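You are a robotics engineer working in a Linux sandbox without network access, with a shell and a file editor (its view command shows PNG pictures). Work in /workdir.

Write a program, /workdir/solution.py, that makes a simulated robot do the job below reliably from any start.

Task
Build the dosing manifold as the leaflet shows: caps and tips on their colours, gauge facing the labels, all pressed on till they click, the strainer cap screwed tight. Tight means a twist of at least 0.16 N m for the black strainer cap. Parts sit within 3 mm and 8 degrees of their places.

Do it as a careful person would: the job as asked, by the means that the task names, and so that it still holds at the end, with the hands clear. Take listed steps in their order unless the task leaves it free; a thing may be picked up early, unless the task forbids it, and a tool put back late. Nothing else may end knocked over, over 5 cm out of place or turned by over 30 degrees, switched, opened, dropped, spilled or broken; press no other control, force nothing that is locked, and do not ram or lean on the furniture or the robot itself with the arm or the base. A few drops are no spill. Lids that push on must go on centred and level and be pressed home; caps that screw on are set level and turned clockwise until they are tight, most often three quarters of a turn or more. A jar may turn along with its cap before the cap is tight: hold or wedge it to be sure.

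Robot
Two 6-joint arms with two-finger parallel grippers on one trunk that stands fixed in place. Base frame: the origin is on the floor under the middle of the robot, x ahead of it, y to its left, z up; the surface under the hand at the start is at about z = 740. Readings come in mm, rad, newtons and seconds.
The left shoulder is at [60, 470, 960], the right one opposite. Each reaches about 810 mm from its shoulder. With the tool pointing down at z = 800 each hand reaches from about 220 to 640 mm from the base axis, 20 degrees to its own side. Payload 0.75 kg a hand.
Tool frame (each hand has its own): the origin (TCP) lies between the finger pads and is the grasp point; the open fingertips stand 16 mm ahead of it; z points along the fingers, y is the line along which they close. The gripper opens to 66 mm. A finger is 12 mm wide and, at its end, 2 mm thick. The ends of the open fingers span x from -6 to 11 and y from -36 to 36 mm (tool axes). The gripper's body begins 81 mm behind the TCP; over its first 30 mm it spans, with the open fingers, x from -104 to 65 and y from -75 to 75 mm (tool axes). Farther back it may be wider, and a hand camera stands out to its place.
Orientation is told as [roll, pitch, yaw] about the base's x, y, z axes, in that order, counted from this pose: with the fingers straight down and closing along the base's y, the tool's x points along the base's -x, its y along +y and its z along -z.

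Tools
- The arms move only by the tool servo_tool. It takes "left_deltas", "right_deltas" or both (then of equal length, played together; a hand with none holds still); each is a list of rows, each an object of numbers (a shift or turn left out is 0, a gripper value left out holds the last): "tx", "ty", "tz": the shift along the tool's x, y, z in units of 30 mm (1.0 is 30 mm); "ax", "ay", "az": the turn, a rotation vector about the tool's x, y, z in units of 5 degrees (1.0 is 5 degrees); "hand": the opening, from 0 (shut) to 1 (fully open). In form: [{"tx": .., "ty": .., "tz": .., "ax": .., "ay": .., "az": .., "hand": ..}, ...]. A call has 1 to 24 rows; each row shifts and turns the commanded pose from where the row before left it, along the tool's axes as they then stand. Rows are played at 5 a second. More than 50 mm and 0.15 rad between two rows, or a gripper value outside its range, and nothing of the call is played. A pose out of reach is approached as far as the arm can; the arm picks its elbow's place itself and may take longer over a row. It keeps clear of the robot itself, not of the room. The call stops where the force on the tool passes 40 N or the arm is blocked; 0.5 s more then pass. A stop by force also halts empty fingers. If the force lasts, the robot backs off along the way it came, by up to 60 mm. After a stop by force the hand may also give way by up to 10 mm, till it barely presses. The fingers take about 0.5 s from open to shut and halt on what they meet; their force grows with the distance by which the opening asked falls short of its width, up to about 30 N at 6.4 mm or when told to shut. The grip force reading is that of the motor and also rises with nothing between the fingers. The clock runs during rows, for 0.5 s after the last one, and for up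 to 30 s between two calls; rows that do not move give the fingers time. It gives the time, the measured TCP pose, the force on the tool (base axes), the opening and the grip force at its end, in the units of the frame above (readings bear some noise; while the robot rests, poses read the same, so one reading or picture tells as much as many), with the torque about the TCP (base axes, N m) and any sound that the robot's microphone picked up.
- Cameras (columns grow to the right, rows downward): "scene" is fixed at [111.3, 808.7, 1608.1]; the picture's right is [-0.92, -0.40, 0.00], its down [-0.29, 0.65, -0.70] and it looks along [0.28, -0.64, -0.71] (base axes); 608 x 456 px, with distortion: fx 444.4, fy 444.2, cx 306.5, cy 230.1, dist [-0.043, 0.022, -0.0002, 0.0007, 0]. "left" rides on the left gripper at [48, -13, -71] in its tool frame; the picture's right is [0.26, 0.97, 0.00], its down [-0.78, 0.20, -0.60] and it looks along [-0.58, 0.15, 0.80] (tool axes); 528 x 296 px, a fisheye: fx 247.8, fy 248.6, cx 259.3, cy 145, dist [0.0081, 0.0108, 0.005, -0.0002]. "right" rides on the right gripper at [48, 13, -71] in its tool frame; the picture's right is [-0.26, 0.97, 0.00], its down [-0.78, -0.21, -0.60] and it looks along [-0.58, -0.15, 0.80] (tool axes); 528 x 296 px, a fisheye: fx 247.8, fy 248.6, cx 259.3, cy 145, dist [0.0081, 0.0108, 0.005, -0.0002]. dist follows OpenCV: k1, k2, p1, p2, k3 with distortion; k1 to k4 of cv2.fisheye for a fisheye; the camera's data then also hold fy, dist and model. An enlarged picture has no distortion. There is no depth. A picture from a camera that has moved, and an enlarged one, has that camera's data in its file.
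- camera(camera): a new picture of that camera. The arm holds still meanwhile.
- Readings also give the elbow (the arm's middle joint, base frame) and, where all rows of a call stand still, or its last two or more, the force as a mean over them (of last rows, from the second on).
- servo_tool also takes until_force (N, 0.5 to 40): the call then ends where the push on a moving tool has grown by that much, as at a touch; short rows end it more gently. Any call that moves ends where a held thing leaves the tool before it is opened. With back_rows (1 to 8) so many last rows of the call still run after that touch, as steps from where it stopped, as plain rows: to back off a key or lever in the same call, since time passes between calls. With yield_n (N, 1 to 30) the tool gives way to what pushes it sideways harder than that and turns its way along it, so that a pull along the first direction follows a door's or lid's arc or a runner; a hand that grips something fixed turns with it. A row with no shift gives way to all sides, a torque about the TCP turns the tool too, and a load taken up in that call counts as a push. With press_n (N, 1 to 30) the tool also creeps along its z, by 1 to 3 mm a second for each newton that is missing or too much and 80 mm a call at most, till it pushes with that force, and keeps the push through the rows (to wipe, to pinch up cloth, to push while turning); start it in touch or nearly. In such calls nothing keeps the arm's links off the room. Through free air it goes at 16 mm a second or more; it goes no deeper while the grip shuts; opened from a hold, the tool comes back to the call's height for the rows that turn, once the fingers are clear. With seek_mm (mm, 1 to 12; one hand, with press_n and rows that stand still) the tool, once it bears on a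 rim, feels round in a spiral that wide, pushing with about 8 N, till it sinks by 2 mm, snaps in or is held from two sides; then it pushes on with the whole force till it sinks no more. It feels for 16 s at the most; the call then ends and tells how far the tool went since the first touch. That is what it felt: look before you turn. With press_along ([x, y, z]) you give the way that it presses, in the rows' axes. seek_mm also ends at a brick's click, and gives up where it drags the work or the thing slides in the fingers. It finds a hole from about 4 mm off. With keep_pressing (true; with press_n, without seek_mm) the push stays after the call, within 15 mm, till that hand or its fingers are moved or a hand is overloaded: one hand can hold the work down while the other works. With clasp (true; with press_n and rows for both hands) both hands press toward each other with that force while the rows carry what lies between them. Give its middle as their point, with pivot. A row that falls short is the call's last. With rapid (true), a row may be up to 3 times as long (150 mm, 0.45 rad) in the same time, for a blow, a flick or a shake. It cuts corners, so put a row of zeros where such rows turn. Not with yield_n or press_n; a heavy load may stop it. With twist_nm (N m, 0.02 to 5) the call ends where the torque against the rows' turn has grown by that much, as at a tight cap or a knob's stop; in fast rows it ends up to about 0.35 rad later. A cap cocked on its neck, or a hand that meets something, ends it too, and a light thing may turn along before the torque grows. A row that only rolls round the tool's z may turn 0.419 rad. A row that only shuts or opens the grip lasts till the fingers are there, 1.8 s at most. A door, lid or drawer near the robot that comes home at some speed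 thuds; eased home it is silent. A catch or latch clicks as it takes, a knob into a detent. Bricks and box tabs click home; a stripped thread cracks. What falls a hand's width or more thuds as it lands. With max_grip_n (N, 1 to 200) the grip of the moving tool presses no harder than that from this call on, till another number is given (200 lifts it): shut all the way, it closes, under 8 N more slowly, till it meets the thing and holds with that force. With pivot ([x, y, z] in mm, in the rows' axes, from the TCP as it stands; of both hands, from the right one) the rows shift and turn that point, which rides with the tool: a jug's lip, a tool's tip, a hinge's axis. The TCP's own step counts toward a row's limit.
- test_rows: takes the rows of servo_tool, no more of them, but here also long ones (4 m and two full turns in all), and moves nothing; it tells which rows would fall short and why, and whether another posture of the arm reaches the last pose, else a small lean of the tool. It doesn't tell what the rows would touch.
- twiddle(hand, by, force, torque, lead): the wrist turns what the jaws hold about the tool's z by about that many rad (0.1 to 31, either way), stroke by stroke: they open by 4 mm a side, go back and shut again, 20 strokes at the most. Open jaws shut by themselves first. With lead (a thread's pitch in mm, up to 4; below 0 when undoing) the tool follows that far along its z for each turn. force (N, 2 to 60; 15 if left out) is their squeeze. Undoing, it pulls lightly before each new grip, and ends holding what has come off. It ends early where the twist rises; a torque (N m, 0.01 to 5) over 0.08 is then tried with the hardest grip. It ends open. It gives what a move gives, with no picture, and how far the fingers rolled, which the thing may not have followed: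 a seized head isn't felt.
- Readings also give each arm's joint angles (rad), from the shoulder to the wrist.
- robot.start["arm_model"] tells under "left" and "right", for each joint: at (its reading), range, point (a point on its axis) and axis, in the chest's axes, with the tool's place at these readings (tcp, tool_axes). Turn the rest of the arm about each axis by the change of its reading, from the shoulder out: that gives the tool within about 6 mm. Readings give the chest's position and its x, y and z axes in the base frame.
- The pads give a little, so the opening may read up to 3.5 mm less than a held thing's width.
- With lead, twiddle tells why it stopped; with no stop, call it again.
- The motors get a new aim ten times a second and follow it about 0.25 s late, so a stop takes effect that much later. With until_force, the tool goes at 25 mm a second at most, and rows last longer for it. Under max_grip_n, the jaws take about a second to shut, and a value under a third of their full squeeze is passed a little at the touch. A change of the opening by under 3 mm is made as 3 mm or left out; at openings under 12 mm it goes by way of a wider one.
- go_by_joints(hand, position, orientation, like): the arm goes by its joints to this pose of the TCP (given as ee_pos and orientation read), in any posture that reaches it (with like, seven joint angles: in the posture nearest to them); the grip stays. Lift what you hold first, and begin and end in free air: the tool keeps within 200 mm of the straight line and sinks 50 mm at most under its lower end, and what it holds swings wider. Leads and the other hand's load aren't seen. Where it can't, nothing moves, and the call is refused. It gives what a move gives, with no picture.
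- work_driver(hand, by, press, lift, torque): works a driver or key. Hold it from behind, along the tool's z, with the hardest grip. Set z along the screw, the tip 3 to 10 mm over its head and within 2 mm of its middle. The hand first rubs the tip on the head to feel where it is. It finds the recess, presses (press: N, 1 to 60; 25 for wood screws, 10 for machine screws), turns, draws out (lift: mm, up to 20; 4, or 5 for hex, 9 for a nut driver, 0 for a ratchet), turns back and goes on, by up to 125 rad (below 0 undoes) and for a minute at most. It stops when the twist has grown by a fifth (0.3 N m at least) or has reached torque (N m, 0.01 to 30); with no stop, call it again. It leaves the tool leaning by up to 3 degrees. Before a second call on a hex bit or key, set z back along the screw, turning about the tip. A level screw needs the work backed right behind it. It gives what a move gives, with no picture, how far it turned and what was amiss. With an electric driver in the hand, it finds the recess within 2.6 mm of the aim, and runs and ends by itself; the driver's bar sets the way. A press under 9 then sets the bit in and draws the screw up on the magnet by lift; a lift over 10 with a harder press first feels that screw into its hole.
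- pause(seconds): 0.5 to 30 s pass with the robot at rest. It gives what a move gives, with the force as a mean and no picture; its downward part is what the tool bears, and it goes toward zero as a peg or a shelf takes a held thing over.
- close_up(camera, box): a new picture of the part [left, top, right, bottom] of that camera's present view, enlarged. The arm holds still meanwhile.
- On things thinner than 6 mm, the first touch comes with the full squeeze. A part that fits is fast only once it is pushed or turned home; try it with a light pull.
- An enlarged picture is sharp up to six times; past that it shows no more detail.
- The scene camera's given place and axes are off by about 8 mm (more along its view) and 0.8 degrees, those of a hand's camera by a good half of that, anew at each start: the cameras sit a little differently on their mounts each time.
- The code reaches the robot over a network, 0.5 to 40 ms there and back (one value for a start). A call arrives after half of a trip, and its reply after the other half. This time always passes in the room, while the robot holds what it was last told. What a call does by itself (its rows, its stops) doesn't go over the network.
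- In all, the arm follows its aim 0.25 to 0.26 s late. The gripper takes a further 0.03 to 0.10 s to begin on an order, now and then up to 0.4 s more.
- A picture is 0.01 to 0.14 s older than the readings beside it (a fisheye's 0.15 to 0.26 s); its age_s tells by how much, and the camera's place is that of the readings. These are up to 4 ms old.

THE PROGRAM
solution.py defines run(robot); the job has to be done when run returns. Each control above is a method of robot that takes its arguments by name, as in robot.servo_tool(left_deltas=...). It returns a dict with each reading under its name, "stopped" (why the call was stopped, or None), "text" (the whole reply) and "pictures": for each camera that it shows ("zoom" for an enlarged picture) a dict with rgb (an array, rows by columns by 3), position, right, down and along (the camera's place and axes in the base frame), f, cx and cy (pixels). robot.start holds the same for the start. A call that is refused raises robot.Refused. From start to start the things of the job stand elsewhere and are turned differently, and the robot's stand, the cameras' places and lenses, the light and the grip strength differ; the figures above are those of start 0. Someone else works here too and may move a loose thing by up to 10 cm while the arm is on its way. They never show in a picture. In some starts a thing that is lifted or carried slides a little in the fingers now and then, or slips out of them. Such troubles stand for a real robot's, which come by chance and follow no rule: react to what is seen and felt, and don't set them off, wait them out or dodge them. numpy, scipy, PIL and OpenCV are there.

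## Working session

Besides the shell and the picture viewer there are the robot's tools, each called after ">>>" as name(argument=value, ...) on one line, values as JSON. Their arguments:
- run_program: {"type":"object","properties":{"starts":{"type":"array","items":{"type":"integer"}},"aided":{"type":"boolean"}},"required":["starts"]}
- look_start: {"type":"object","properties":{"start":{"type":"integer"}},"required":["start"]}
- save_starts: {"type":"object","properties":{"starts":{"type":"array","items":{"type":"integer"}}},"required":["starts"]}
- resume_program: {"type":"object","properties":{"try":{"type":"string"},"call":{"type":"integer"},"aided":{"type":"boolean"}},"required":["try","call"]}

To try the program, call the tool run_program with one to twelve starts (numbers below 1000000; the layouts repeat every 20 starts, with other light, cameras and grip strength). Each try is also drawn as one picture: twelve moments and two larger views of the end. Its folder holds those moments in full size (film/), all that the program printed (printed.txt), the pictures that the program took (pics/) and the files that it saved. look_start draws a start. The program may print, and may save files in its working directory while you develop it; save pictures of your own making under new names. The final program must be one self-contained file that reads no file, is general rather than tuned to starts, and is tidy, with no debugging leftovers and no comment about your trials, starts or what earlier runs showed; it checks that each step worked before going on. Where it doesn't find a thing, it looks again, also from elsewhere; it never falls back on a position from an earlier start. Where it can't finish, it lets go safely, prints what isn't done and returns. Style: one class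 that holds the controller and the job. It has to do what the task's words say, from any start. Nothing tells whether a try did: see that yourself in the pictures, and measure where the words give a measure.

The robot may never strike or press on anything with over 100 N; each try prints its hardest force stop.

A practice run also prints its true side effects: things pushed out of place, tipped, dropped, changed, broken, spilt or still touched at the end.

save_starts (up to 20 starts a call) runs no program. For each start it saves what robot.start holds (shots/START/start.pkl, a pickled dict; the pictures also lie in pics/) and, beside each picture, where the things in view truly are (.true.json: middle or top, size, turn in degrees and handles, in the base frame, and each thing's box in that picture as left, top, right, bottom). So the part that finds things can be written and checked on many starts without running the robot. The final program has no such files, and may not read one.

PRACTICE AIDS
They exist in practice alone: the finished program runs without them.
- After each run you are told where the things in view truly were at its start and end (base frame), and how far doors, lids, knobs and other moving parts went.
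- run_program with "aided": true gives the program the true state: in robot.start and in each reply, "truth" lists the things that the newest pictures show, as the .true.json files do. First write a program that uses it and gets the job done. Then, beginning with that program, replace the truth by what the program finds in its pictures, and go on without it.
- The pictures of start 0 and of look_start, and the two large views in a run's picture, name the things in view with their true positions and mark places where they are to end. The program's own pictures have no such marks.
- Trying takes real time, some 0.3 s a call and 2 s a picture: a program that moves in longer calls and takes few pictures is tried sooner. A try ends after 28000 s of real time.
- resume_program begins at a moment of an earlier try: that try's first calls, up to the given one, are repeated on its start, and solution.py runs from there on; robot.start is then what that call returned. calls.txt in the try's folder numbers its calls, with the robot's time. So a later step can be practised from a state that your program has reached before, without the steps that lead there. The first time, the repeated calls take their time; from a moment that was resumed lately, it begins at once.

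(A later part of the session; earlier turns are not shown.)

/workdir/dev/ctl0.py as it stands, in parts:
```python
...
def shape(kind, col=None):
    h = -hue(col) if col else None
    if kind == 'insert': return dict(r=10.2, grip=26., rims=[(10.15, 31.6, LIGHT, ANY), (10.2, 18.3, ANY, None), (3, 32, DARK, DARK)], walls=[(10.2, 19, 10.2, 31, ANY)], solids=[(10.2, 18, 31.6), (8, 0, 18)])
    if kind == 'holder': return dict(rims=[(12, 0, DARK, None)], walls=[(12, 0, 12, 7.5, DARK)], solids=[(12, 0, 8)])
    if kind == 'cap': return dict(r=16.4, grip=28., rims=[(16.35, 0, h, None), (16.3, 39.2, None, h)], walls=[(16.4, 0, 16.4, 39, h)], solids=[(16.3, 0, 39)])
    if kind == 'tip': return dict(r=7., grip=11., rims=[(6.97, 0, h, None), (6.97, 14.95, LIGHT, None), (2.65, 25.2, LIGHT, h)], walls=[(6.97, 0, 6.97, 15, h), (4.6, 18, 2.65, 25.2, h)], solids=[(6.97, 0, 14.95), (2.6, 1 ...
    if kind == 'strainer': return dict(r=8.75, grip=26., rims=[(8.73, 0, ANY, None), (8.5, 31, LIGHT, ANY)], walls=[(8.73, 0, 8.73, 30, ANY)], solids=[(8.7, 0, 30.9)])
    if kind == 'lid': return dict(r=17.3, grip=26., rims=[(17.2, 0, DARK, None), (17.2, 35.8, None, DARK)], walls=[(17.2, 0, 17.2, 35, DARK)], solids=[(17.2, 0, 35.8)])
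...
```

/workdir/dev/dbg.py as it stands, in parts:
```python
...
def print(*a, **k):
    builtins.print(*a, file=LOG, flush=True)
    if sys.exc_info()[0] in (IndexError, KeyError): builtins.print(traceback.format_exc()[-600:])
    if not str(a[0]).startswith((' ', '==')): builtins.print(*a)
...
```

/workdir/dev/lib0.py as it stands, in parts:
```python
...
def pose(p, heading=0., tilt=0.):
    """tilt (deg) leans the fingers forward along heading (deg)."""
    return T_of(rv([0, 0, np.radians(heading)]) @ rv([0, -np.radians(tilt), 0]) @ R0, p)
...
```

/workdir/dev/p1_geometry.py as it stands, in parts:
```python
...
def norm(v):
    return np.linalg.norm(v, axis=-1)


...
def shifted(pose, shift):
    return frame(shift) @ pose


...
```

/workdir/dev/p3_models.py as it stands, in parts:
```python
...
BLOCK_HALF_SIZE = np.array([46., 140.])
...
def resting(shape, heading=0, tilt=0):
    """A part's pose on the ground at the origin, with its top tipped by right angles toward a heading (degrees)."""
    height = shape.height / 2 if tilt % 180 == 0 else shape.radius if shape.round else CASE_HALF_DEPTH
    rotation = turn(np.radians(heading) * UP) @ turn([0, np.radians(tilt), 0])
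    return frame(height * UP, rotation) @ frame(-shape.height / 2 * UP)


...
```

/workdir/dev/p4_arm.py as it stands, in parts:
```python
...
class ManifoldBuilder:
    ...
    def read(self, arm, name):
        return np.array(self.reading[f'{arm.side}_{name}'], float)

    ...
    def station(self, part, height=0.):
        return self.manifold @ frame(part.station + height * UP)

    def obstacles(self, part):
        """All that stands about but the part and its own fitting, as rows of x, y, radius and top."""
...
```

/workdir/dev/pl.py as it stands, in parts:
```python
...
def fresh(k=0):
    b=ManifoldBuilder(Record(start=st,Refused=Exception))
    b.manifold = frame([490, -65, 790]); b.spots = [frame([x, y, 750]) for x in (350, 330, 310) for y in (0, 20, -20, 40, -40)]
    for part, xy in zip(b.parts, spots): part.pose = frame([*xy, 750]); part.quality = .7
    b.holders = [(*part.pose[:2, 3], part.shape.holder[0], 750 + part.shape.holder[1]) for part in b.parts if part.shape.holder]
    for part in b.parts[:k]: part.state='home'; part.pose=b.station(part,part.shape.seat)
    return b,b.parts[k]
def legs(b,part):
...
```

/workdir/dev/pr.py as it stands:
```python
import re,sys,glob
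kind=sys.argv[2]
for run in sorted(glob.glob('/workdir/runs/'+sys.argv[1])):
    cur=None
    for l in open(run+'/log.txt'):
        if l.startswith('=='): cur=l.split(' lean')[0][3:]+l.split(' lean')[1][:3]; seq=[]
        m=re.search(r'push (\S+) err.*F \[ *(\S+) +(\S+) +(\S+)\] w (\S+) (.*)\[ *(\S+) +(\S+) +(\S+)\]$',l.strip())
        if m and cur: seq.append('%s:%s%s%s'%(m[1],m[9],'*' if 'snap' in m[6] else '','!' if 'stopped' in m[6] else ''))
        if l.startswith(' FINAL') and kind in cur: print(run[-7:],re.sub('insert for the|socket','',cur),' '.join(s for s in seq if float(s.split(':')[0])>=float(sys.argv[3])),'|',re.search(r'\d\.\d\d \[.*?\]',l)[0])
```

```bash
cd /workdir/dev; cat > mc2.py <<'EOF'
exec(open('/workdir/dev/pl.py').read().split("if __name__")[0])
rng=np.random.default_rng(int(sys.argv[1]))
for k in (0,3,4,7,8,11,12,13,14):
    res=[];t0=time.time()
    for t in range(8):
        b,part=fresh(k)
        while True:
            s=rng.uniform(0,1); xy=part.pose[:2,3]*s+(1-s)*b.station(part)[:2,3]+rng.normal(0,40,2)
            r=np.hypot(part.shape.radius,part.shape.height/2)
            ob=b.obstacles(part)
            if not (abs(xy-[490,-65])<BLOCK_HALF_SIZE+r).all() and (norm(ob[:,:2]-xy)-ob[:,2]).min()>r: break
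        tilt=180 if t==7 and part.shape.round else rng.choice([90,-90])
        part.pose=shifted(resting(part.shape,rng.uniform(0,360),tilt),[*xy,750])
        ax=part.pose[:3,2].copy()
        l=legs(b,part)
        res.append(('%d,%d,%s:'%(*xy,ax) if l[-1] in('FAIL','LOOP') else '')+'>'.join(l))
    print(part.name,'%.0f'%(time.time()-t0),' | '.join(res),flush=True)
EOF
time python mc2.py 0
```

```text
insert for the red socket 1 l120L>l54>r24 | l-48>r24 | l102L>l54>r24 | l108L>l54>r24 | 585,49,[-0.5 -0.9  0. ]:FAIL | l-48>r24 | l114L>l54>r24 | l-132L>l-66L>r-48>r24
insert for the green socket 2 r-54L>r-48>r15 | r96L>r54>r15 | r-60L>r-48>r15 | r102L>r54>r15 | r-42>r15 | r-48>r15 | r90L>r54>r15 | r-132L>r-66L>r-48>r15
red cap 2 r78L>r54>r24 | 565,2,[-0.6  0.8  0. ]:FAIL | r-66L>l-42>r24 | r-102L>l-42>r24 | r-66L>l-42>r24 | r60>r24 | r-78L>l-42>r24 | r138L>r60>r24
green cap 1 l-66L>l-42>r15 | 580,-51,[-0.1  1.   0. ]:FAIL | l-36>r15 | r-60L>l-42>r15 | l108L>l54>r15 | r-84L>l-42>r15 | l72L>l54>r15 | l138L>l60>r15
red tip 2 l108L>l54>r15 | l-66L>r-42>r15 | l78L>l54>r15 | l-42>r15 | l72L>l54>r15 | l114L>l54>r15 | l-96L>r-42>r15 | l138L>r-60L>r-42>r15
green tip 2 r114L>r54>r15 | r-42>r15 | r-96L>r-42>r15 | r-66L>r-42>r15 | r114L>r54>r15 | r-66L>r-42>r15 | r-42>r15 | r138L>l-60L>r-42>r15
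strainer 1 l-54L>r-48>l15 | l-60L>r-48>l15 | 554,37,[-0.4 -0.9  0. ]:FAIL | l120L>l54>l15 | l60>l15 | l-42>l15 | l-42>l15 | 567,-3,[-0. -0. -1.]:FAIL
strainer cap 0 587,43,[-0.9 -0.5  0. ]:FAIL | 568,-80,[-0.1 -1.   0. ]:FAIL | 654,-66,[ 1.  -0.2  0. ]:FAIL | 566,15,[ 1.  -0.2  0. ]:FAIL | 631,32,[-0.9 -0.5  0. ]:FAIL | 591,-56,[-0.6  0.8  0. ]:FAIL | 623,-40,[-0.8  0.7  0. ]:FAIL | 567,-49,[ 0. -0. -1.]:FAIL
gauge 9 579,-150,[ 1.  -0.1  0. ]:FAIL | 586,-40,[-0.9 -0.5  0. ]:FAIL | r-48>l21 | 608,-133,[0.1 1.  0. ]:r115L>l-73L>l-73L>l-73L>l-73L>LOOP | 597,-52,[-0.5 -0.9  0. ]:FAIL | 575,-79,[0.5 0.9 0. ]:FAIL | 589,-126,[-0.7  0.7  0. ]:FAIL | 606,-52,[-0.9 -0.5  0. ]:FAIL
real	0m20.889s
user	0m20.936s
sys	0m0.059s
```

```bash
cd /workdir/dev; ./mk.sh p1_geometry.py p2_vision.py p3_models.py p4_arm.py p5_job.py dbg.py p6_run.py; python -c "import ast;ast.parse(open('/workdir/solution.py').read())"
```

```text
(no output)
```

>>> run_program(starts=[32,33,34])

```text
start 32: the program ran to its end; ended at 1554 s after 1027 calls; force stops 0; side effects: none; picture: runs/026_start32/film.png
truly, at the start (base frame, mm): white venturi insert middle [615.0, 205.0, 766.0], turned -90.0 degrees; white venturi insert middle [615.0, 140.0, 766.0], turned -90.0 degrees; white venturi insert middle [615.0, -270.0, 766.0], turned -90.0 degrees; white venturi insert middle [615.0, -335.0, 766.0], turned -90.0 degrees; steel mesh strainer middle [625.0, 60.0, 766.0], turned -90.0 degrees; red valve cap middle [450.0, -275.0, 770.0], turned -90.0 degrees; red metering tip middle [525.0, 220.0, 763.0], turned -90.0 degrees; yellow valve cap middle [450.0, 145.0, 770.0], turned -90.0 degrees; yellow metering tip middle [525.0, -350.0, 763.0], turned -90.0 degrees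; blue valve cap middle [450.0, -350.0, 770.0], turned -90.0 degrees; blue metering tip middle [525.0, 150.0, 763.0], turned -90.0 degrees; green valve cap middle [450.0, 220.0, 770.0], turned -90.0 degrees; green metering tip middle [525.0, -280.0, 763.0], turned -90.0 degrees; black strainer cap middle [625.0, -65.0, 769.0], turned -90.0 degrees; pressure gauge middle [625.0, -185.0, 784.0], turned -90.0 degrees; manifold block middle [490.0, -62.0, 780.0], turned -90.0 degrees
truly, at the end (base frame, mm): white venturi insert middle [511.0, -8.0, 808.0], turned -113.0 degrees; white venturi insert middle [512.0, -64.0, 809.0], turned -111.0 degrees; steel mesh strainer middle [466.0, 47.0, 806.0], turned -103.0 degrees; red valve cap middle [512.0, -8.0, 811.0], turned -53.0 degrees; red metering tip middle [466.0, -9.0, 808.0], turned -114.0 degrees; yellow valve cap middle [512.0, -64.0, 811.0], turned -128.0 degrees; yellow metering tip middle [466.0, -65.0, 807.0], turned -67.0 degrees; blue valve cap middle [513.0, -120.0, 811.0], turned -68.0 degrees; blue metering tip middle [467.0, -121.0, 808.0], turned -128.0 degrees; green valve cap middle [513.0, -176.0, 811.0], turned -139.0 degrees; green metering tip middle [467.0, -177.0, 808.0], turned -75.0 degrees; black strainer cap middle [465.0, 47.0, 809.0], turned -83.0 degrees; pressure gauge middle [511.0, 48.0, 828.0], turned -90.0 degrees; manifold block middle [489.0, -62.0, 780.0], turned -90.0 degrees; teal work t-shirt middle [561.0, 394.0, 786.0], its own corners (two of the hem, then the upper outer ends) [[604.0, 492.0, 742.0], [585.0, 460.0, 741.0], [521.0, 490.0, 770.0], [536.0, 490.0, 744.0]], the middle of its top edge [539.0, 335.0, 819.0], 12% lying open; orange towel middle [542.0, -520.0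, 763.0], its own corners [[518.0, -564.0, 743.0], [651.0, -635.0, 751.0], [655.0, -569.0, 765.0], [405.0, -508.0, 743.0]], 26% lying open
Setback with the blue cap: it slid too far in the fingers.
The manifold is built.

start 33: the program ran to its end; ended at 1436 s after 950 calls; force stops 0; side effects: none; picture: runs/026_start33/film.png
truly, at the start (base frame, mm): white venturi insert middle [615.0, 205.0, 766.0], turned -90.0 degrees; white venturi insert middle [615.0, 140.0, 766.0], turned -90.0 degrees; white venturi insert middle [615.0, -270.0, 766.0], turned -90.0 degrees; white venturi insert middle [615.0, -335.0, 766.0], turned -90.0 degrees; steel mesh strainer middle [625.0, 60.0, 766.0], turned -90.0 degrees; red valve cap middle [450.0, -275.0, 770.0], turned -90.0 degrees; red metering tip middle [525.0, 220.0, 763.0], turned -90.0 degrees; yellow valve cap middle [450.0, 145.0, 770.0], turned -90.0 degrees; yellow metering tip middle [525.0, -350.0, 763.0], turned -90.0 degrees; blue valve cap middle [450.0, -350.0, 770.0], turned -90.0 degrees; blue metering tip middle [525.0, 150.0, 763.0], turned -90.0 degrees; green valve cap middle [450.0, 220.0, 770.0], turned -90.0 degrees; green metering tip middle [525.0, -280.0, 763.0], turned -90.0 degrees; black strainer cap middle [625.0, -65.0, 769.0], turned -90.0 degrees; pressure gauge middle [625.0, -185.0, 784.0], turned -90.0 degrees; manifold block middle [490.0, -62.0, 780.0], turned -90.0 degrees
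truly, at the end (base frame, mm): white venturi insert middle [511.0, -8.0, 809.0], turned -114.0 degrees; white venturi insert middle [512.0, -64.0, 809.0], turned -111.0 degrees; steel mesh strainer middle [466.0, 48.0, 806.0], turned -96.0 degrees; red valve cap middle [512.0, -8.0, 811.0], turned -66.0 degrees; red metering tip middle [466.0, -8.0, 807.0], turned -105.0 degrees; yellow valve cap middle [512.0, -64.0, 811.0], turned -126.0 degrees; yellow metering tip middle [466.0, -64.0, 807.0], turned -66.0 degrees; blue valve cap middle [512.0, -120.0, 811.0], turned -65.0 degrees; blue metering tip middle [466.0, -120.0, 807.0], turned -80.0 degrees; green valve cap middle [512.0, -176.0, 811.0], turned -134.0 degrees; green metering tip middle [466.0, -176.0, 807.0], turned -78.0 degrees; black strainer cap middle [466.0, 48.0, 809.0], turned -46.0 degrees; pressure gauge middle [512.0, 48.0, 828.0], turned -91.0 degrees; teal work t-shirt middle [561.0, 394.0, 786.0], its own corners (two of the hem, then the upper outer ends) [[604.0, 492.0, 742.0], [585.0, 460.0, 741.0], [521.0, 491.0, 770.0], [535.0, 490.0, 744.0]], the middle of its top edge [539.0, 335.0, 819.0], 12% lying open; manifold block middle [489.0, -61.0, 780.0], turned -90.0 degrees; orange towel middle [542.0, -519.0, 763.0], its own corners [[518.0, -563.0, 743.0], [651.0, -635.0, 751.0], [655.0, -569.0, 765.0], [405.0, -508.0, 743.0]], 26% lying open
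The manifold is built.

start 34: the program ran to its end; ended at 1533 s after 1007 calls; force stops 0; side effects: none; picture: runs/026_start34/film.png
truly, at the start (base frame, mm): white venturi insert middle [615.0, 205.0, 766.0], turned -90.0 degrees; white venturi insert middle [615.0, 140.0, 766.0], turned -90.0 degrees; white venturi insert middle [615.0, -270.0, 766.0], turned -90.0 degrees; white venturi insert middle [615.0, -335.0, 766.0], turned -90.0 degrees; steel mesh strainer middle [625.0, 60.0, 766.0], turned -90.0 degrees; red valve cap middle [450.0, -275.0, 770.0], turned -90.0 degrees; red metering tip middle [525.0, 220.0, 763.0], turned -90.0 degrees; yellow valve cap middle [450.0, 145.0, 770.0], turned -90.0 degrees; yellow metering tip middle [525.0, -350.0, 763.0], turned -90.0 degrees; blue valve cap middle [450.0, -350.0, 770.0], turned -90.0 degrees; blue metering tip middle [525.0, 150.0, 763.0], turned -90.0 degrees; green valve cap middle [450.0, 220.0, 770.0], turned -90.0 degrees; green metering tip middle [525.0, -280.0, 763.0], turned -90.0 degrees; black strainer cap middle [625.0, -65.0, 769.0], turned -90.0 degrees; pressure gauge middle [625.0, -185.0, 784.0], turned -90.0 degrees; manifold block middle [490.0, -62.0, 780.0], turned -90.0 degrees
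truly, at the end (base frame, mm): white venturi insert middle [512.0, -8.0, 809.0], turned -114.0 degrees; white venturi insert middle [512.0, -64.0, 809.0], turned -112.0 degrees; steel mesh strainer middle [466.0, 47.0, 806.0], turned -103.0 degrees; red valve cap middle [512.0, -8.0, 811.0], turned -72.0 degrees; red metering tip middle [466.0, -9.0, 807.0], turned -109.0 degrees; yellow valve cap middle [513.0, -64.0, 811.0], turned -136.0 degrees; yellow metering tip middle [467.0, -65.0, 807.0], turned -60.0 degrees; blue valve cap middle [513.0, -120.0, 811.0], turned -70.0 degrees; blue metering tip middle [467.0, -121.0, 807.0], turned -131.0 degrees; green valve cap middle [513.0, -176.0, 811.0], turned -143.0 degrees; green metering tip middle [467.0, -177.0, 807.0], turned -77.0 degrees; black strainer cap middle [466.0, 47.0, 809.0], turned -71.0 degrees; pressure gauge middle [512.0, 48.0, 828.0], turned -90.0 degrees; manifold block middle [490.0, -62.0, 780.0], turned -90.0 degrees; orange towel middle [542.0, -520.0, 763.0], its own corners [[518.0, -564.0, 743.0], [651.0, -635.0, 751.0], [655.0, -569.0, 765.0], [405.0, -508.0, 743.0]], 26% lying open; teal work t-shirt middle [561.0, 394.0, 786.0], its own corners (two of the hem, then the upper outer ends) [[604.0, 492.0, 742.0], [585.0, 460.0, 741.0], [521.0, 490.0, 770.0], [536.0, 490.0, 744.0]], the middle of its top edge [539.0, 335.0, 819.0], 12% lying open
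The manifold is built.
```

```bash
cd /workdir; for r in runs/026*; do echo $r; grep -h "^==\|LOCATE\|Setback\|Leaving\|FINAL" $r/log.txt | cut -c1-130; done | head -120; python dev/pr.py '026*' '' 8 | cut -c1-200
```

```text
runs/026_start32
== insert for the red socket left lean 30 [616.0 204.8 765.5] [513.0  -9.0 790.0] t 73 cpu 0
 FINAL insert for the red socket 0.96 [-0.1 -0.1 -0.5] [ 0.2  0.1 -0.0] 30
== insert for the yellow socket left lean 39 [614.8 141.6 763.5] [513.0 -65.0 790.0] t 141 cpu 0
 FINAL insert for the yellow socket 0.90 [-0.2 -0.1 -0.3] [0.3 0.4 0.0] 43
== insert for the blue socket right lean 15 [ 615.6 -269.8  765.2] [ 513.0 -121.0  790.0] t 196 cpu 0
 FINAL insert for the blue socket 0.89 [-0.1 -0.1 -0.6] [-0.3  0.5 -0.0] 54
== insert for the green socket right lean 15 [ 614.9 -330.9  766.4] [ 513.0 -177.0  790.0] t 259 cpu 0
 FINAL insert for the green socket 0.88 [-0.1 -0.2 -0.5] [0.2 0.4 0.0] 65
  LOCATE red cap False None
  LOCATED [ 450.9 -275.5  769.0] [0.0 0.0 1.0] 0.98 77
== red cap right lean 21 [ 450.9 -275.5  769.0] [513.0  -9.0 790.0] t 350 cpu 0
 FINAL red cap 0.88 [ 0.2  0.1 -0.0] [-0.3  0.6 -0.0] 92
== yellow cap left lean 12 [450.9 144.4 768.0] [345.3   0.4 750.0] t 407 cpu 0
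== yellow cap right lean 15 [346.9   0.8 759.1] [513.0 -65.0 790.0] t 454 cpu 0
 FINAL yellow cap 0.91 [-0.0  0.0 -0.0] [-0.4  0.9  0.0] 112
== blue cap right lean 15 [ 450.3 -351.2  770.6] [ 513.0 -121.0  790.0] t 505 cpu 0
Setback with the blue cap: it slid too far in the fingers.
== blue cap right lean 15 [344.1   0.3 759.5] [ 513.0 -121.0  790.0] t 552 cpu 0
 FINAL blue cap 0.81 [ 0.0  0.0 -0.2] [-0.1  0.6 -0.0] 132
== green cap left lean 12 [450.9 220.1 767.5] [345.3   0.4 750.0] t 598 cpu 0
== green cap right lean 15 [346.3   0.5 758.5] [ 513.0 -177.0  790.0] t 645 cpu 0
 FINAL green cap 0.71 [-0.1  0.0 -0.2] [-0.1  1.1 -0.0] 158
== red tip left lean 18 [526.7 219.7 759.1] [467.0  -9.0 790.0] t 715 cpu 0
 FINAL red tip 0.69 [0.0 0.1 1.2] [ 0.4  0.3 -0.0] 174
== yellow tip right lean 15 [ 527.6 -349.3  761.8] [467.0 -65.0 790.0] t 776 cpu 0
 FINAL yellow tip 0.92 [-0.0 -0.0  0.6] [ 0.5 -0.7  0.0] 187
== blue tip left lean 12 [525.2 148.8 760.6] [345.3   0.4 750.0] t 830 cpu 0
== blue tip right lean 15 [347.4  -2.4 753.1] [ 467.0 -121.0  790.0] t 875 cpu 0
 FINAL blue tip 0.81 [ 0.1 -0.1  0.7] [ 1.6 -2.8  0.0] 207
== green tip right lean 15 [ 524.2 -279.1  762.9] [ 467.0 -177.0  790.0] t 929 cpu 0
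 FINAL green tip 0.74 [ 0.1 -0.0  0.5] [ 2.4 -2.4 -0.0] 220
== strainer left lean 39 [624.5  59.4 764.3] [467.0  47.0 790.0] t 983 cpu 0
 FINAL strainer 0.85 [ 0.3 -0.1 -0.1] [-0.2  0.2 -0.0] 231
== strainer cap right lean 30 [624.4 -65.9 767.4] [345.3   0.4 750.0] t 1029 cpu 0
== strainer cap left lean 6 [346.1   1.2 758.2] [467.0  47.0 790.0] t 1075 cpu 0
 FINAL strainer cap 0.88 [-0.1 -0.1 -0.0] [ 0.4  0.2 -0.0] 253
== gauge right lean 26 [ 627.0 -185.5  781.7] [513.0  47.0 790.0] t 1495 cpu 0
 FINAL gauge 0.82 [ 0.8 -0.4 -0.0] [-0.3 -0.5 -0.6] 266
runs/026_start33
== insert for the red socket left lean 27 [616.2 204.6 764.8] [513.0  -9.0 790.0] t 74 cpu 0
 FINAL insert for the red socket 0.97 [-0.2 -0.0 -0.4] [0.3 0.3 0.0] 26
== insert for the yellow socket left lean 36 [614.1 143.2 762.9] [513.0 -65.0 790.0] t 129 cpu 0
 FINAL insert for the yellow socket 0.94 [-0.3  0.1  0.0] [-0.6  0.6 -0.0] 41
== insert for the blue socket right lean 15 [ 615.0 -269.8  765.5] [ 513.0 -121.0  790.0] t 187 cpu 0
 FINAL insert for the blue socket 0.88 [-0.2 -0.1 -0.5] [0.1 0.4 0.0] 56
== insert for the green socket right lean 15 [ 615.0 -334.2  764.7] [ 513.0 -177.0  790.0] t 254 cpu 0
 FINAL insert for the green socket 0.83 [-0.2 -0.2  0.2] [ 0.7 -0.3  0.0] 69
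== red cap right lean 21 [ 450.8 -274.3  765.7] [513.0  -9.0 790.0] t 318 cpu 0
 FINAL red cap 0.86 [ 0.1 -0.1  0.1] [-0.5  0.2  0.0] 83
== yellow cap left lean 12 [450.9 144.4 767.1] [357.2  -4.7 750.0] t 369 cpu 0
== yellow cap right lean 15 [358.1  -5.5 761.6] [513.0 -65.0 790.0] t 416 cpu 0
 FINAL yellow cap 0.86 [ 0.1  0.1 -0.3] [-0.4  0.8 -0.0] 102
== blue cap right lean 15 [ 450.6 -351.0  769.5] [ 513.0 -121.0  790.0] t 468 cpu 0
 FINAL blue cap 0.80 [0.1 0.0 0.0] [-0.3  0.3  0.0] 113
== green cap left lean 12 [450.9 220.2 766.9] [357.2  -4.7 750.0] t 511 cpu 0
== green cap right lean 15 [357.4  -5.4 761.9] [ 513.0 -177.0  790.0] t 555 cpu 0
 FINAL green cap 0.76 [ 0.1  0.1 -0.1] [-0.5  0.6  0.0] 136
== red tip left lean 15 [526.5 220.1 763.5] [467.0  -9.0 790.0] t 621 cpu 0
 FINAL red tip 0.72 [-0.1  0.0  0.5] [-1.7 -0.4  0.0] 147
== yellow tip right lean 15 [ 528.7 -349.9  760.6] [467.0 -65.0 790.0] t 672 cpu 0
 FINAL yellow tip 0.82 [-0.1  0.0  0.5] [ 0.2  0.2 -0.0] 162
== blue tip left lean 39 [526.5 149.5 763.3] [ 467.0 -121.0  790.0] t 727 cpu 0
 FINAL blue tip 0.65 [-0.1  0.2  0.5] [-0.9 -0.4  0.0] 177
== green tip right lean 15 [ 525.4 -279.9  761.5] [ 467.0 -177.0  790.0] t 786 cpu 0
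 FINAL green tip 0.75 [ 0.3  0.0 -0.3] [ 0.2 -0.7  0.0] 190
== strainer left lean 36 [625.8  59.1 764.5] [467.0  47.0 790.0] t 838 cpu 0
 FINAL strainer 0.97 [ 0.4 -0.2 -0.2] [0.0 0.1 0.0] 202
== strainer cap right lean 33 [625.8 -65.3 768.0] [357.2  -4.7 750.0] t 894 cpu 0
== strainer cap left lean 3 [355.8  -2.3 759.7] [467.0  47.0 790.0] t 957 cpu 0
 FINAL strainer cap 0.88 [-0.2 -0.1  0.4] [ 0.2  0.6 -0.0] 222
== gauge right lean 26 [ 627.4 -185.4  781.2] [513.0  47.0 790.0] t 1374 cpu 0
 FINAL gauge 0.82 [ 0.5 -0.3  0.1] [-0.2 -0.3 -1.6] 235
runs/026_start34
== insert for the red socket left lean 30 [615.1 204.7 765.7] [513.0  -9.0 790.0] t 75 cpu 0
 FINAL insert for the red socket 0.95 [-0.1 -0.1 -0.3] [ 0.3 -0.2  0.0] 30
== insert for the yellow socket left lean 39 [613.6 142.8 764.6] [513.0 -65.0 790.0] t 142 cpu 0
 FINAL insert for the yellow socket 0.91 [-0.2 -0.2 -0.1] [-0.0 -0.0  0.0] 45
== insert for the blue socket right lean 15 [ 615.1 -269.7  765.6] [ 513.0 -121.0  790.0] t 208 cpu 0
 FINAL insert for the blue socket 0.90 [ 0.0 -0.2 -0.6] [-0.0  0.7  0.0] 60
== insert for the green socket right lean 15 [ 615.3 -329.9  765.2] [ 513.0 -177.0  790.0] t 276 cpu 0
 FINAL insert for the green socket 0.98 [-0.1 -0.1 -0.3] [-0.6 -0.1 -0.0] 71
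== red cap right lean 21 [ 450.8 -274.5  767.3] [513.0  -9.0 790.0] t 334 cpu 0
 FINAL red cap 0.88 [0.1 0.1 0.1] [-0.4  0.5  0.0] 90
== yellow cap left lean 12 [450.9 144.4 767.5] [337.5  -1.3 750.0] t 394 cpu 0
== yellow cap left lean 12 [493.2 179.8 770.3] [337.5  -1.3 750.0] t 405 cpu 0
== yellow cap right lean 15 [338.1  -1.3 761.2] [513.0 -65.0 790.0] t 447 cpu 0
 FINAL yellow cap 0.92 [ 0.3  0.1 -0.3] [-0.4  0.6  0.0] 113
== blue cap right lean 15 [ 450.8 -350.7  768.6] [ 513.0 -121.0  790.0] t 504 cpu 0
 FINAL blue cap 0.89 [ 0.2  0.1 -0.1] [-0.3  0.5  0.0] 128
== green cap left lean 12 [448.2 220.4 770.5] [337.5  -1.3 750.0] t 559 cpu 0
== green cap right lean 15 [337.6  -3.4 761.2] [ 513.0 -177.0  790.0] t 608 cpu 0
 FINAL green cap 0.84 [ 0.2  0.1 -0.2] [-0.3  0.5 -0.0] 148
== red tip left lean 18 [525.7 219.2 760.9] [467.0  -9.0 790.0] t 668 cpu 0
 FINAL red tip 0.68 [ 0.1 -0.1  0.2] [ 0.8  0.8 -0.0] 161
== yellow tip right lean 15 [ 526.9 -349.5  760.8] [467.0 -65.0 790.0] t 720 cpu 0
 FINAL yellow tip 0.88 [-0.2 -0.2  0.6] [-1.2  0.7 -0.0] 176
== blue tip left lean 12 [523.9 148.0 762.6] [337.5  -1.3 750.0] t 783 cpu 0
== blue tip right lean 15 [338.5  -2.5 753.9] [ 467.0 -121.0  790.0] t 844 cpu 0
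 FINAL blue tip 0.85 [-0.1 -0.1  0.4] [-0.4  0.1  0.0] 198
== green tip right lean 15 [ 525.0 -279.4  761.7] [ 467.0 -177.0  790.0] t 902 cpu 0
 FINAL green tip 0.74 [ 0.1 -0.0  0.1] [ 0.1 -0.2  0.0] 211
== strainer left lean 39 [625.8  58.7 765.2] [467.0  47.0 790.0] t 952 cpu 0
 FINAL strainer 0.81 [ 0.3 -0.5  0.1] [0.0 0.2 0.0] 222
== strainer cap right lean 30 [625.5 -67.0 768.2] [337.5  -1.3 750.0] t 998 cpu 0
== strainer cap left lean 6 [338.4   0.6 758.9] [467.0  47.0 790.0] t 1045 cpu 0
 FINAL strainer cap 0.93 [-0.1 -0.2  0.3] [ 0.1  0.2 -0.0] 240
== gauge right lean 28 [ 625.8 -178.9  784.2] [513.0  47.0 790.0] t 1462 cpu 0
 FINAL gauge 0.84 [ 0.7 -0.4  0.0] [-0.5 -0.2 -0.5] 255
start32  red  left 30 8:11.2 8:9.0 8:8.6 12:6.3 12:4.1 12:1.8 12:1.7 16:1.6 20:1.6 | 0.96 [-0.1 -0.1 -0.5]
start32  yellow  left 39 8:10.4 8:9.4 12:3.7 12:1.7 12:1.8 16:1.7 20:1.7 | 0.90 [-0.2 -0.1 -0.3]
start32  blue  right 15 8:11.5 8:10.1 8:8.0 8:5.3 8:3.0 8:1.3 12:1.1 16:0.8 20:0.6 | 0.89 [-0.1 -0.1 -0.6]
start32  green  right 15 8:12.0 8:10.5 8:10.4 12:7.5 12:4.0 12:1.2 12:1.1 16:0.8 20:0.7 | 0.88 [-0.1 -0.2 -0.5]
start32 red cap right 21 8:0.2 12:-0.9* | 0.88 [ 0.2  0.1 -0.0]
start32 yellow cap right 15 8:-1.6* | 0.91 [-0.0  0.0 -0.0]
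start32 blue cap right 15 8:0.2 12:-0.8* | 0.81 [ 0.0  0.0 -0.2]
start32 green cap right 15 8:18.3 8:0.2 12:-0.0 16:-1.6* | 0.71 [-0.1  0.0 -0.2]
start32 red tip left 18 8:5.3* | 0.69 [0.0 0.1 1.2]
start32 yellow tip right 15 8:5.8 8:3.9* | 0.92 [-0.0 -0.0  0.6]
start32 blue tip right 15 8:8.6 12:8.0 16:2.2* | 0.81 [ 0.1 -0.1  0.7]
start32 green tip right 15 8:8.3 12:7.4 16:3.4* | 0.74 [ 0.1 -0.0  0.5]
start32 strainer left 39  | 0.85 [ 0.3 -0.1 -0.1]
start32 strainer cap left 6   | 0.88 [-0.1 -0.1 -0.0]
start32 gauge right 26 8:4.3 12:3.2* | 0.82 [ 0.8 -0.4 -0.0]
start33  red  left 27 8:9.2 8:7.9 8:6.7 12:1.1 12:0.9 16:0.8 20:-0.1 24:-0.3 | 0.97 [-0.2 -0.0 -0.4]
start33  yellow  left 36 8:10.7 8:10.2 12:7.4 12:6.6 16:2.5 16:1.4 20:1.1 | 0.94 [-0.3  0.1  0.0]
start33  blue  right 15 8:11.1 8:10.1 12:5.0 12:1.5 12:1.3 16:1.2 20:0.7 24:-0.8 | 0.88 [-0.2 -0.1 -0.5]
start33  green  right 15 8:12.4 8:11.7 12:9.9 12:8.7 16:5.2 16:3.2 16:1.3 16:1.2 20:1.0 | 0.83 [-0.2 -0.2  0.2]
start33 red cap right 21 8:0.3 12:-0.7* | 0.86 [ 0.1 -0.1  0.1]
start33 yellow cap right 15 8:0.1 12:0.0 16:-1.1* | 0.86 [ 0.1  0.1 -0.3]
start33 blue cap right 15 8:-0.7* | 0.80 [0.1 0.0 0.0]
start33 green cap right 15 8:0.3 12:-0.0 16:-3.5* | 0.76 [ 0.1  0.1 -0.1]
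start33 red tip left 15 8:8.6 8:8.5 12:7.9 16:1.9* | 0.72 [-0.1  0.0  0.5]
start33 yellow tip right 15 8:8.7 8:8.6 12:7.9 16:3.8* | 0.82 [-0.1  0.0  0.5]
start33 blue tip left 39 8:9.3 12:8.5 16:4.1* | 0.65 [-0.1  0.2  0.5]
start33 green tip right 15 8:3.6* | 0.75 [ 0.3  0.0 -0.3]
start33 strainer left 36  | 0.97 [ 0.4 -0.2 -0.2]
start33 strainer cap left 3   | 0.88 [-0.2 -0.1  0.4]
start33 gauge right 26 8:4.3 12:3.8 16:2.5* | 0.82 [ 0.5 -0.3  0.1]
start34  red  left 30 8:11.6 8:11.3 12:10.0 12:9.8 16:6.3 16:3.6 16:1.8 16:1.8 20:1.9 | 0.95 [-0.1 -0.1 -0.3]
start34  yellow  left 39 8:10.4 8:8.0 8:7.1 12:2.9 12:2.0 16:1.9 20:1.9 | 0.91 [-0.2 -0.2 -0.1]
start34  blue  right 15 8:12.1 8:11.7 12:8.2 12:5.4 12:2.1 12:1.0 16:0.9 20:0.7 | 0.90 [ 0.0 -0.2 -0.6]
start34  green  right 15 8:10.8 8:10.7 12:7.8 12:6.7 16:3.8 16:1.4 16:0.3 20:-0.2 24:-0.6 | 0.98 [-0.1 -0.1 -0.3]
start34 red cap right 21 8:18.7 | 0.88 [0.1 0.1 0.1]
start34 yellow cap right 15 8:-0.7* | 0.92 [ 0.3  0.1 -0.3]
start34 blue cap right 15 8:-0.1 12:-0.8* | 0.89 [ 0.2  0.1 -0.1]
start34 green cap right 15 8:-0.5* | 0.84 [ 0.2  0.1 -0.2]
start34 red tip left 18 8:8.2 12:7.7 16:4.1* | 0.68 [ 0.1 -0.1  0.2]
start34 yellow tip right 15 8:8.1 8:8.0 12:6.0 12:3.9* | 0.88 [-0.2 -0.2  0.6]
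start34 blue tip right 15 8:8.3 12:5.4 12:3.8* | 0.85 [-0.1 -0.1  0.4]
start34 green tip right 15 8:4.1* | 0.74 [ 0.1 -0.0  0.1]
start34 strainer left 39  | 0.81 [ 0.3 -0.5  0.1]
start34 strainer cap left 6   | 0.93 [-0.1 -0.2  0.3]
start34 gauge right 28 8:4.2 12:3.0* | 0.84 [ 0.7 -0.4  0.0]
```

View /workdir/runs/026_start32/film.png

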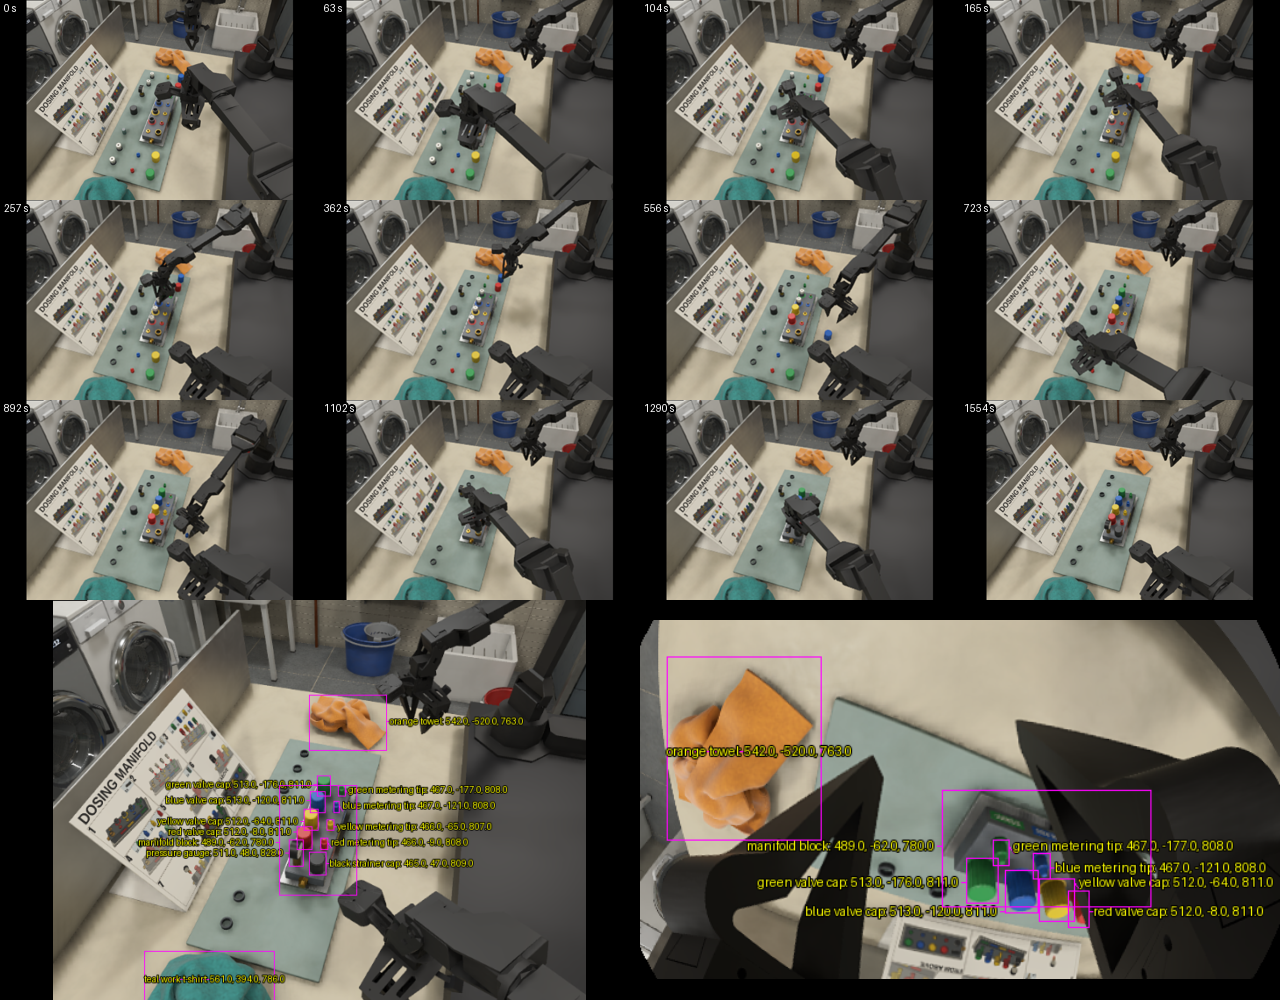

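```bash
cd /workdir; for r in runs/026*; do echo $r; grep -h "TW" $r/log.txt | awk '{printf "%s:%s ", $2, $3}' | sed 's/0\././g' | fold -w 250; echo; done; grep -B22 -A3 "Setback" runs/026_start32/log.txt | cut -c1-190; grep " found" runs/026*/log.txt | cut -c1-900
```

```text
runs/026_start32
.39:.079 .71:.073 1.02:.061 1.33:.105 -1.09:.015 -.78:.071 -.46:.014 -.13:.098 .19:.073 .52:.080 .84:.036 1.14:.149 1.45:.047 -1.08:.122 -.76:-.017 -.44:.032 -.12:.035 .20:.074 .53:.112 .85:.049 1.17:.080 1.48:.038 -1.10:.092 -.79:.050 -.47:.006 -.14
:.019 .19:.062 .51:.055 .83:-.004 1.15:.045 1.46:.038 -1.09:.052 -.79:.030 -.46:.036 -.14:.031 .19:.007 .52:.123 .84:.035 1.16:-.024 1.47:-.004 -1.09:.077 -.78:.041 -.46:.029 -.13:.076 .19:.049 .52:.115 .84:.019 1.15:.046 1.45:.057 -1.09:.029 -.78:.0
48 -.47:.057 -.15:.036 .18:.037 .51:.041 .83:.100 1.15:.097 1.46:-.041 -1.09:.051 -.78:.076 -.47:.145 -.18:.295 -.13:.383 -1.27:.128 -1.22:.355 
runs/026_start33
.33:.000 .64:.115 .94:.021 1.25:.036 1.56:.021 -1.05:-.010 -.75:.071 -.44:.030 -.12:.060 .20:.081 .51:.083 .82:.106 1.13:.029 1.43:.095 -1.05:.064 -.74:.081 -.43:.109 -.12:.079 .20:.042 .51:.088 .81:.100 1.12:.108 1.42:.066 -1.06:.048 -.75:.096 -.45:
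.061 -.14:.094 .18:.057 .49:.042 .80:.094 1.10:.082 1.39:.062 -1.06:.047 -.75:.093 -.44:.051 -.12:.045 .19:.073 .51:.065 .83:.056 1.13:.075 1.43:.114 -1.06:.046 -.75:.038 -.44:.114 -.13:.049 .18:.069 .49:.142 .80:.094 1.11:.123 1.41:.139 -1.05:.114 -
.74:.071 -.43:.089 -.12:.150 -.05:.095 .02:.148 .11:.056 .19:.085 .27:.083 .58:.147 .89:.113 1.20:.072 1.50:.113 -1.06:.089 -.75:.133 -.46:.272 -.40:.278 -.34:.331 -1.27:.376 
runs/026_start34
.39:.035 .72:.062 1.04:.051 1.35:.053 -1.09:.010 -.77:-.016 -.46:.033 -.13:-.013 .20:.013 .53:-.022 .86:.002 1.17:.014 1.48:.104 -1.09:.039 -.78:.007 -.46:.023 -.13:-.021 .20:.006 .52:.001 .85:-.001 1.17:.081 1.48:.056 -1.09:.090 -.77:.020 -.46:.031 
-.13:.026 .20:.027 .54:.037 .87:.032 1.18:.060 1.50:.070 -1.08:-.006 -.77:-.034 -.44:.052 -.12:.008 .21:.011 .54:.083 .86:.042 1.18:.054 1.49:.044 -1.09:-.030 -.79:.044 -.47:-.003 -.15:.065 .18:-.002 .50:.060 .82:.031 1.14:.054 1.44:.077 -1.09:.022 -
.78:-.005 -.45:.007 -.12:.055 .20:-.005 .53:.069 .84:.015 1.17:.088 1.48:.075 -1.09:.062 -.78:.039 -.48:.214 -.41:.273 -.36:.288 -.31:.291 -.26:.374 -1.31:.551 
 FINAL yellow cap 0.91 [-0.0  0.0 -0.0] [-0.4  0.9  0.0] 112
  CHECKPOINT 332 blue cap
== blue cap right lean 15 [ 450.3 -351.2  770.6] [ 513.0 -121.0  790.0] t 505 cpu 0
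    move 510 r d 305  err [-0.0  0.3  0.5] F [10.1  3.9 -2.9] w 48.1  
    move 512 r d 35  err [-0.7  0.3 -0.5] F [1.6 0.9 6.4] w 48.1  
      fit see_resting cap [114] q 0.77 96 d [ 0.4  0.3 -0.7]
    move 516 r d 42  err [ 0.5 -0.6 -0.4] F [-6.2 -2.3  3.4] w 48.1  
      fit see_resting cap [115] q 0.79 95 d [-0.3 -0.3  0.5]
    move 518 r d 17  err [ 0.4 -0.4 -0.5] F [-7.0 -2.7  4.3] w 48.1  
      fit see_resting cap [116] q 0.78 95 d [-0.4 -0.0  0.1]
    move 523 r d 25  err [ 0.6 -0.6 -2.2] F [ 2.7  0.0 -8.6] w 31.9  [ 2.2 -0.1 23.2]
      fit see_held cap [117] q 0.26 68 d [ 0.9  1.3 -1.6]
      fit see_held cap [117] q 0.79 74 d [ 0.1 -0.2 -0.2]
      fit see_held cap [117] q 0.54 74 d [-1.2  0.3  1.9]
      fit see_held cap [117] q 0.70 77 d [ 1.8  0.1 -1.3]
      fit see_held cap [117] q 0.47 74 d [ 0.8  0.0 -1.1]
      fit see_held cap [117] q 0.48 81 d [ 3.1  0.9 -2.8]
    move 527 r d 253  err [-0.8 -1.1  1.6] F [-12.4  -9.6  -0.2] w 31.9  [-4.6 -3.7 72.8]
    move 529 r d 14  err [ 0.1  0.2 -0.3] F [-0.7  1.1  4.2] w 31.9  [-3.9 -2.4 59.1]
      fit see_held cap [118] q 0.83 74 d [ 0.5  0.1 -0.5]
      fit fit_manifold  [119, 118] q 0.94 696 d [0.0 0.4 0.3]
   SIGHT foot [-3.5 -2.8 58.3] tilt [ 0.4 -0.6] grip at [ 0.6  1.0 32.0] lean 15.3 stretch 522
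Setback with the blue cap: it slid too far in the fingers.
    move 533 r d 25  err [ 0.6  0.2 -0.4] F [ 2.8  1.6 -7.3] w 31.9  [-3.4 -2.4 82.5]
    move 536 r d 207  err [ 1.1 -0.2  0.5] F [-4.0 -5.6  1.3] w 31.9  [ -1.6  -4.2 111.8]
    move 539 r d 82  err [-1.3  0.5 -1.5] F [1.3 0.1 5.4] w 31.9  [-4.1 -3.5 27.9]
runs/026_start32/log.txt: found [('insert fo', [616, 205, 749], 0.78), ('insert fo', [616, 140, 749], 0.79), ('insert fo', [616, -270, 749], 0.76), ('insert fo', [616, -335, 749], 0.8), ('red cap', None, 0.0), ('yellow ca', [451, 144, 748], 0.87), ('blue cap', [450, -350, 748], 0.77), ('green cap', [451, 220, 747], 0.88), ('red tip', [526, 220, 747], 0.8), ('yellow ti', [525, -350, 750], 0.85), ('blue tip', [526, 149, 747], 0.8), ('green tip', [525, -280, 749], 0.77), ('strainer', [627, 60, 748], 0.8), ('strainer ', [627, -66, 748], 0.91), ('gauge', [627, -185, 748], 0.76)] 42
runs/026_start33/log.txt: found [('insert fo', [616, 205, 748], 0.8), ('insert fo', [616, 139, 748], 0.77), ('insert fo', [615, -270, 749], 0.73), ('insert fo', [615, -335, 749], 0.78), ('red cap', [451, -274, 745], 0.9), ('yellow ca', [451, 144, 747], 0.9), ('blue cap', [450, -350, 746], 0.94), ('green cap', [451, 220, 746], 0.9), ('red tip', [526, 220, 749], 0.82), ('yellow ti', [525, -350, 749], 0.8), ('blue tip', [525, 150, 749], 0.82), ('green tip', [525, -280, 748], 0.71), ('strainer', [626, 59, 749], 0.71), ('strainer ', [626, -65, 749], 0.96), ('gauge', [627, -185, 747], 0.75)] 42
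runs/026_start34/log.txt: found [('insert fo', [615, 205, 749], 0.72), ('insert fo', [616, 140, 749], 0.65), ('insert fo', [615, -270, 749], 0.85), ('insert fo', [616, -335, 748], 0.76), ('red cap', [451, -275, 747], 0.69), ('yellow ca', [451, 144, 747], 0.93), ('blue cap', [451, -350, 747], 0.76), ('green cap', [451, 220, 747], 0.92), ('red tip', [527, 220, 746], 0.83), ('yellow ti', [525, -350, 749], 0.82), ('blue tip', [527, 149, 746], 0.87), ('green tip', [525, -280, 749], 0.73), ('strainer', [627, 60, 748], 0.76), ('strainer ', [628, -67, 747], 0.92), ('gauge', [627, -186, 748], 0.72)] 48
```

```bash
cd /workdir; grep -h "heard" runs/02[56]*/log.txt | grep -o "heard[^']*" | sort | uniq -c; grep -h "FINAL strainer cap" runs/025*/log.txt | cut -c1-90; cd dev; ./mk.sh p1_geometry.py p2_vision.py p3_models.py p4_arm.py p5_job.py dbg.py p6_run.py
```

```text
    129 heard: snap
 FINAL strainer cap 0.89 [0.2 0.1 0.1] [  0.1   0.7 -45.0]
 FINAL strainer cap 0.87 [ 0.3 -0.2  0.0] [  0.1  -0.1 -47.0]
 FINAL strainer cap 0.83 [ 0.3  0.0 -0.0] [ 0.3 -0.2  5.5]
 FINAL strainer cap 0.85 [ 0.1 -0.0  0.0] [ -0.0   0.3 -33.4]
 FINAL strainer cap 0.86 [ 0.3  0.2 -0.1] [  0.7  -0.2 -29.8]
 FINAL strainer cap 0.89 [ 0.1 -0.1  0.0] [  0.0   0.6 -32.1]
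 FINAL strainer cap 0.84 [ 0.7 -0.1 -0.4] [ 0.1 -0.3 16.4]
 FINAL strainer cap 0.91 [ 0.4 -0.0  0.2] [  0.4   0.0 -41.9]
 FINAL strainer cap 0.85 [0.0 0.2 0.3] [ 0.3  0.0 10.2]
 FINAL strainer cap 0.85 [ 0.1 -0.4 -0.7] [ -0.3   0.4 -39.9]
 FINAL strainer cap 0.89 [-0.5  0.2  0.8] [0.1 0.7 2.2]
```

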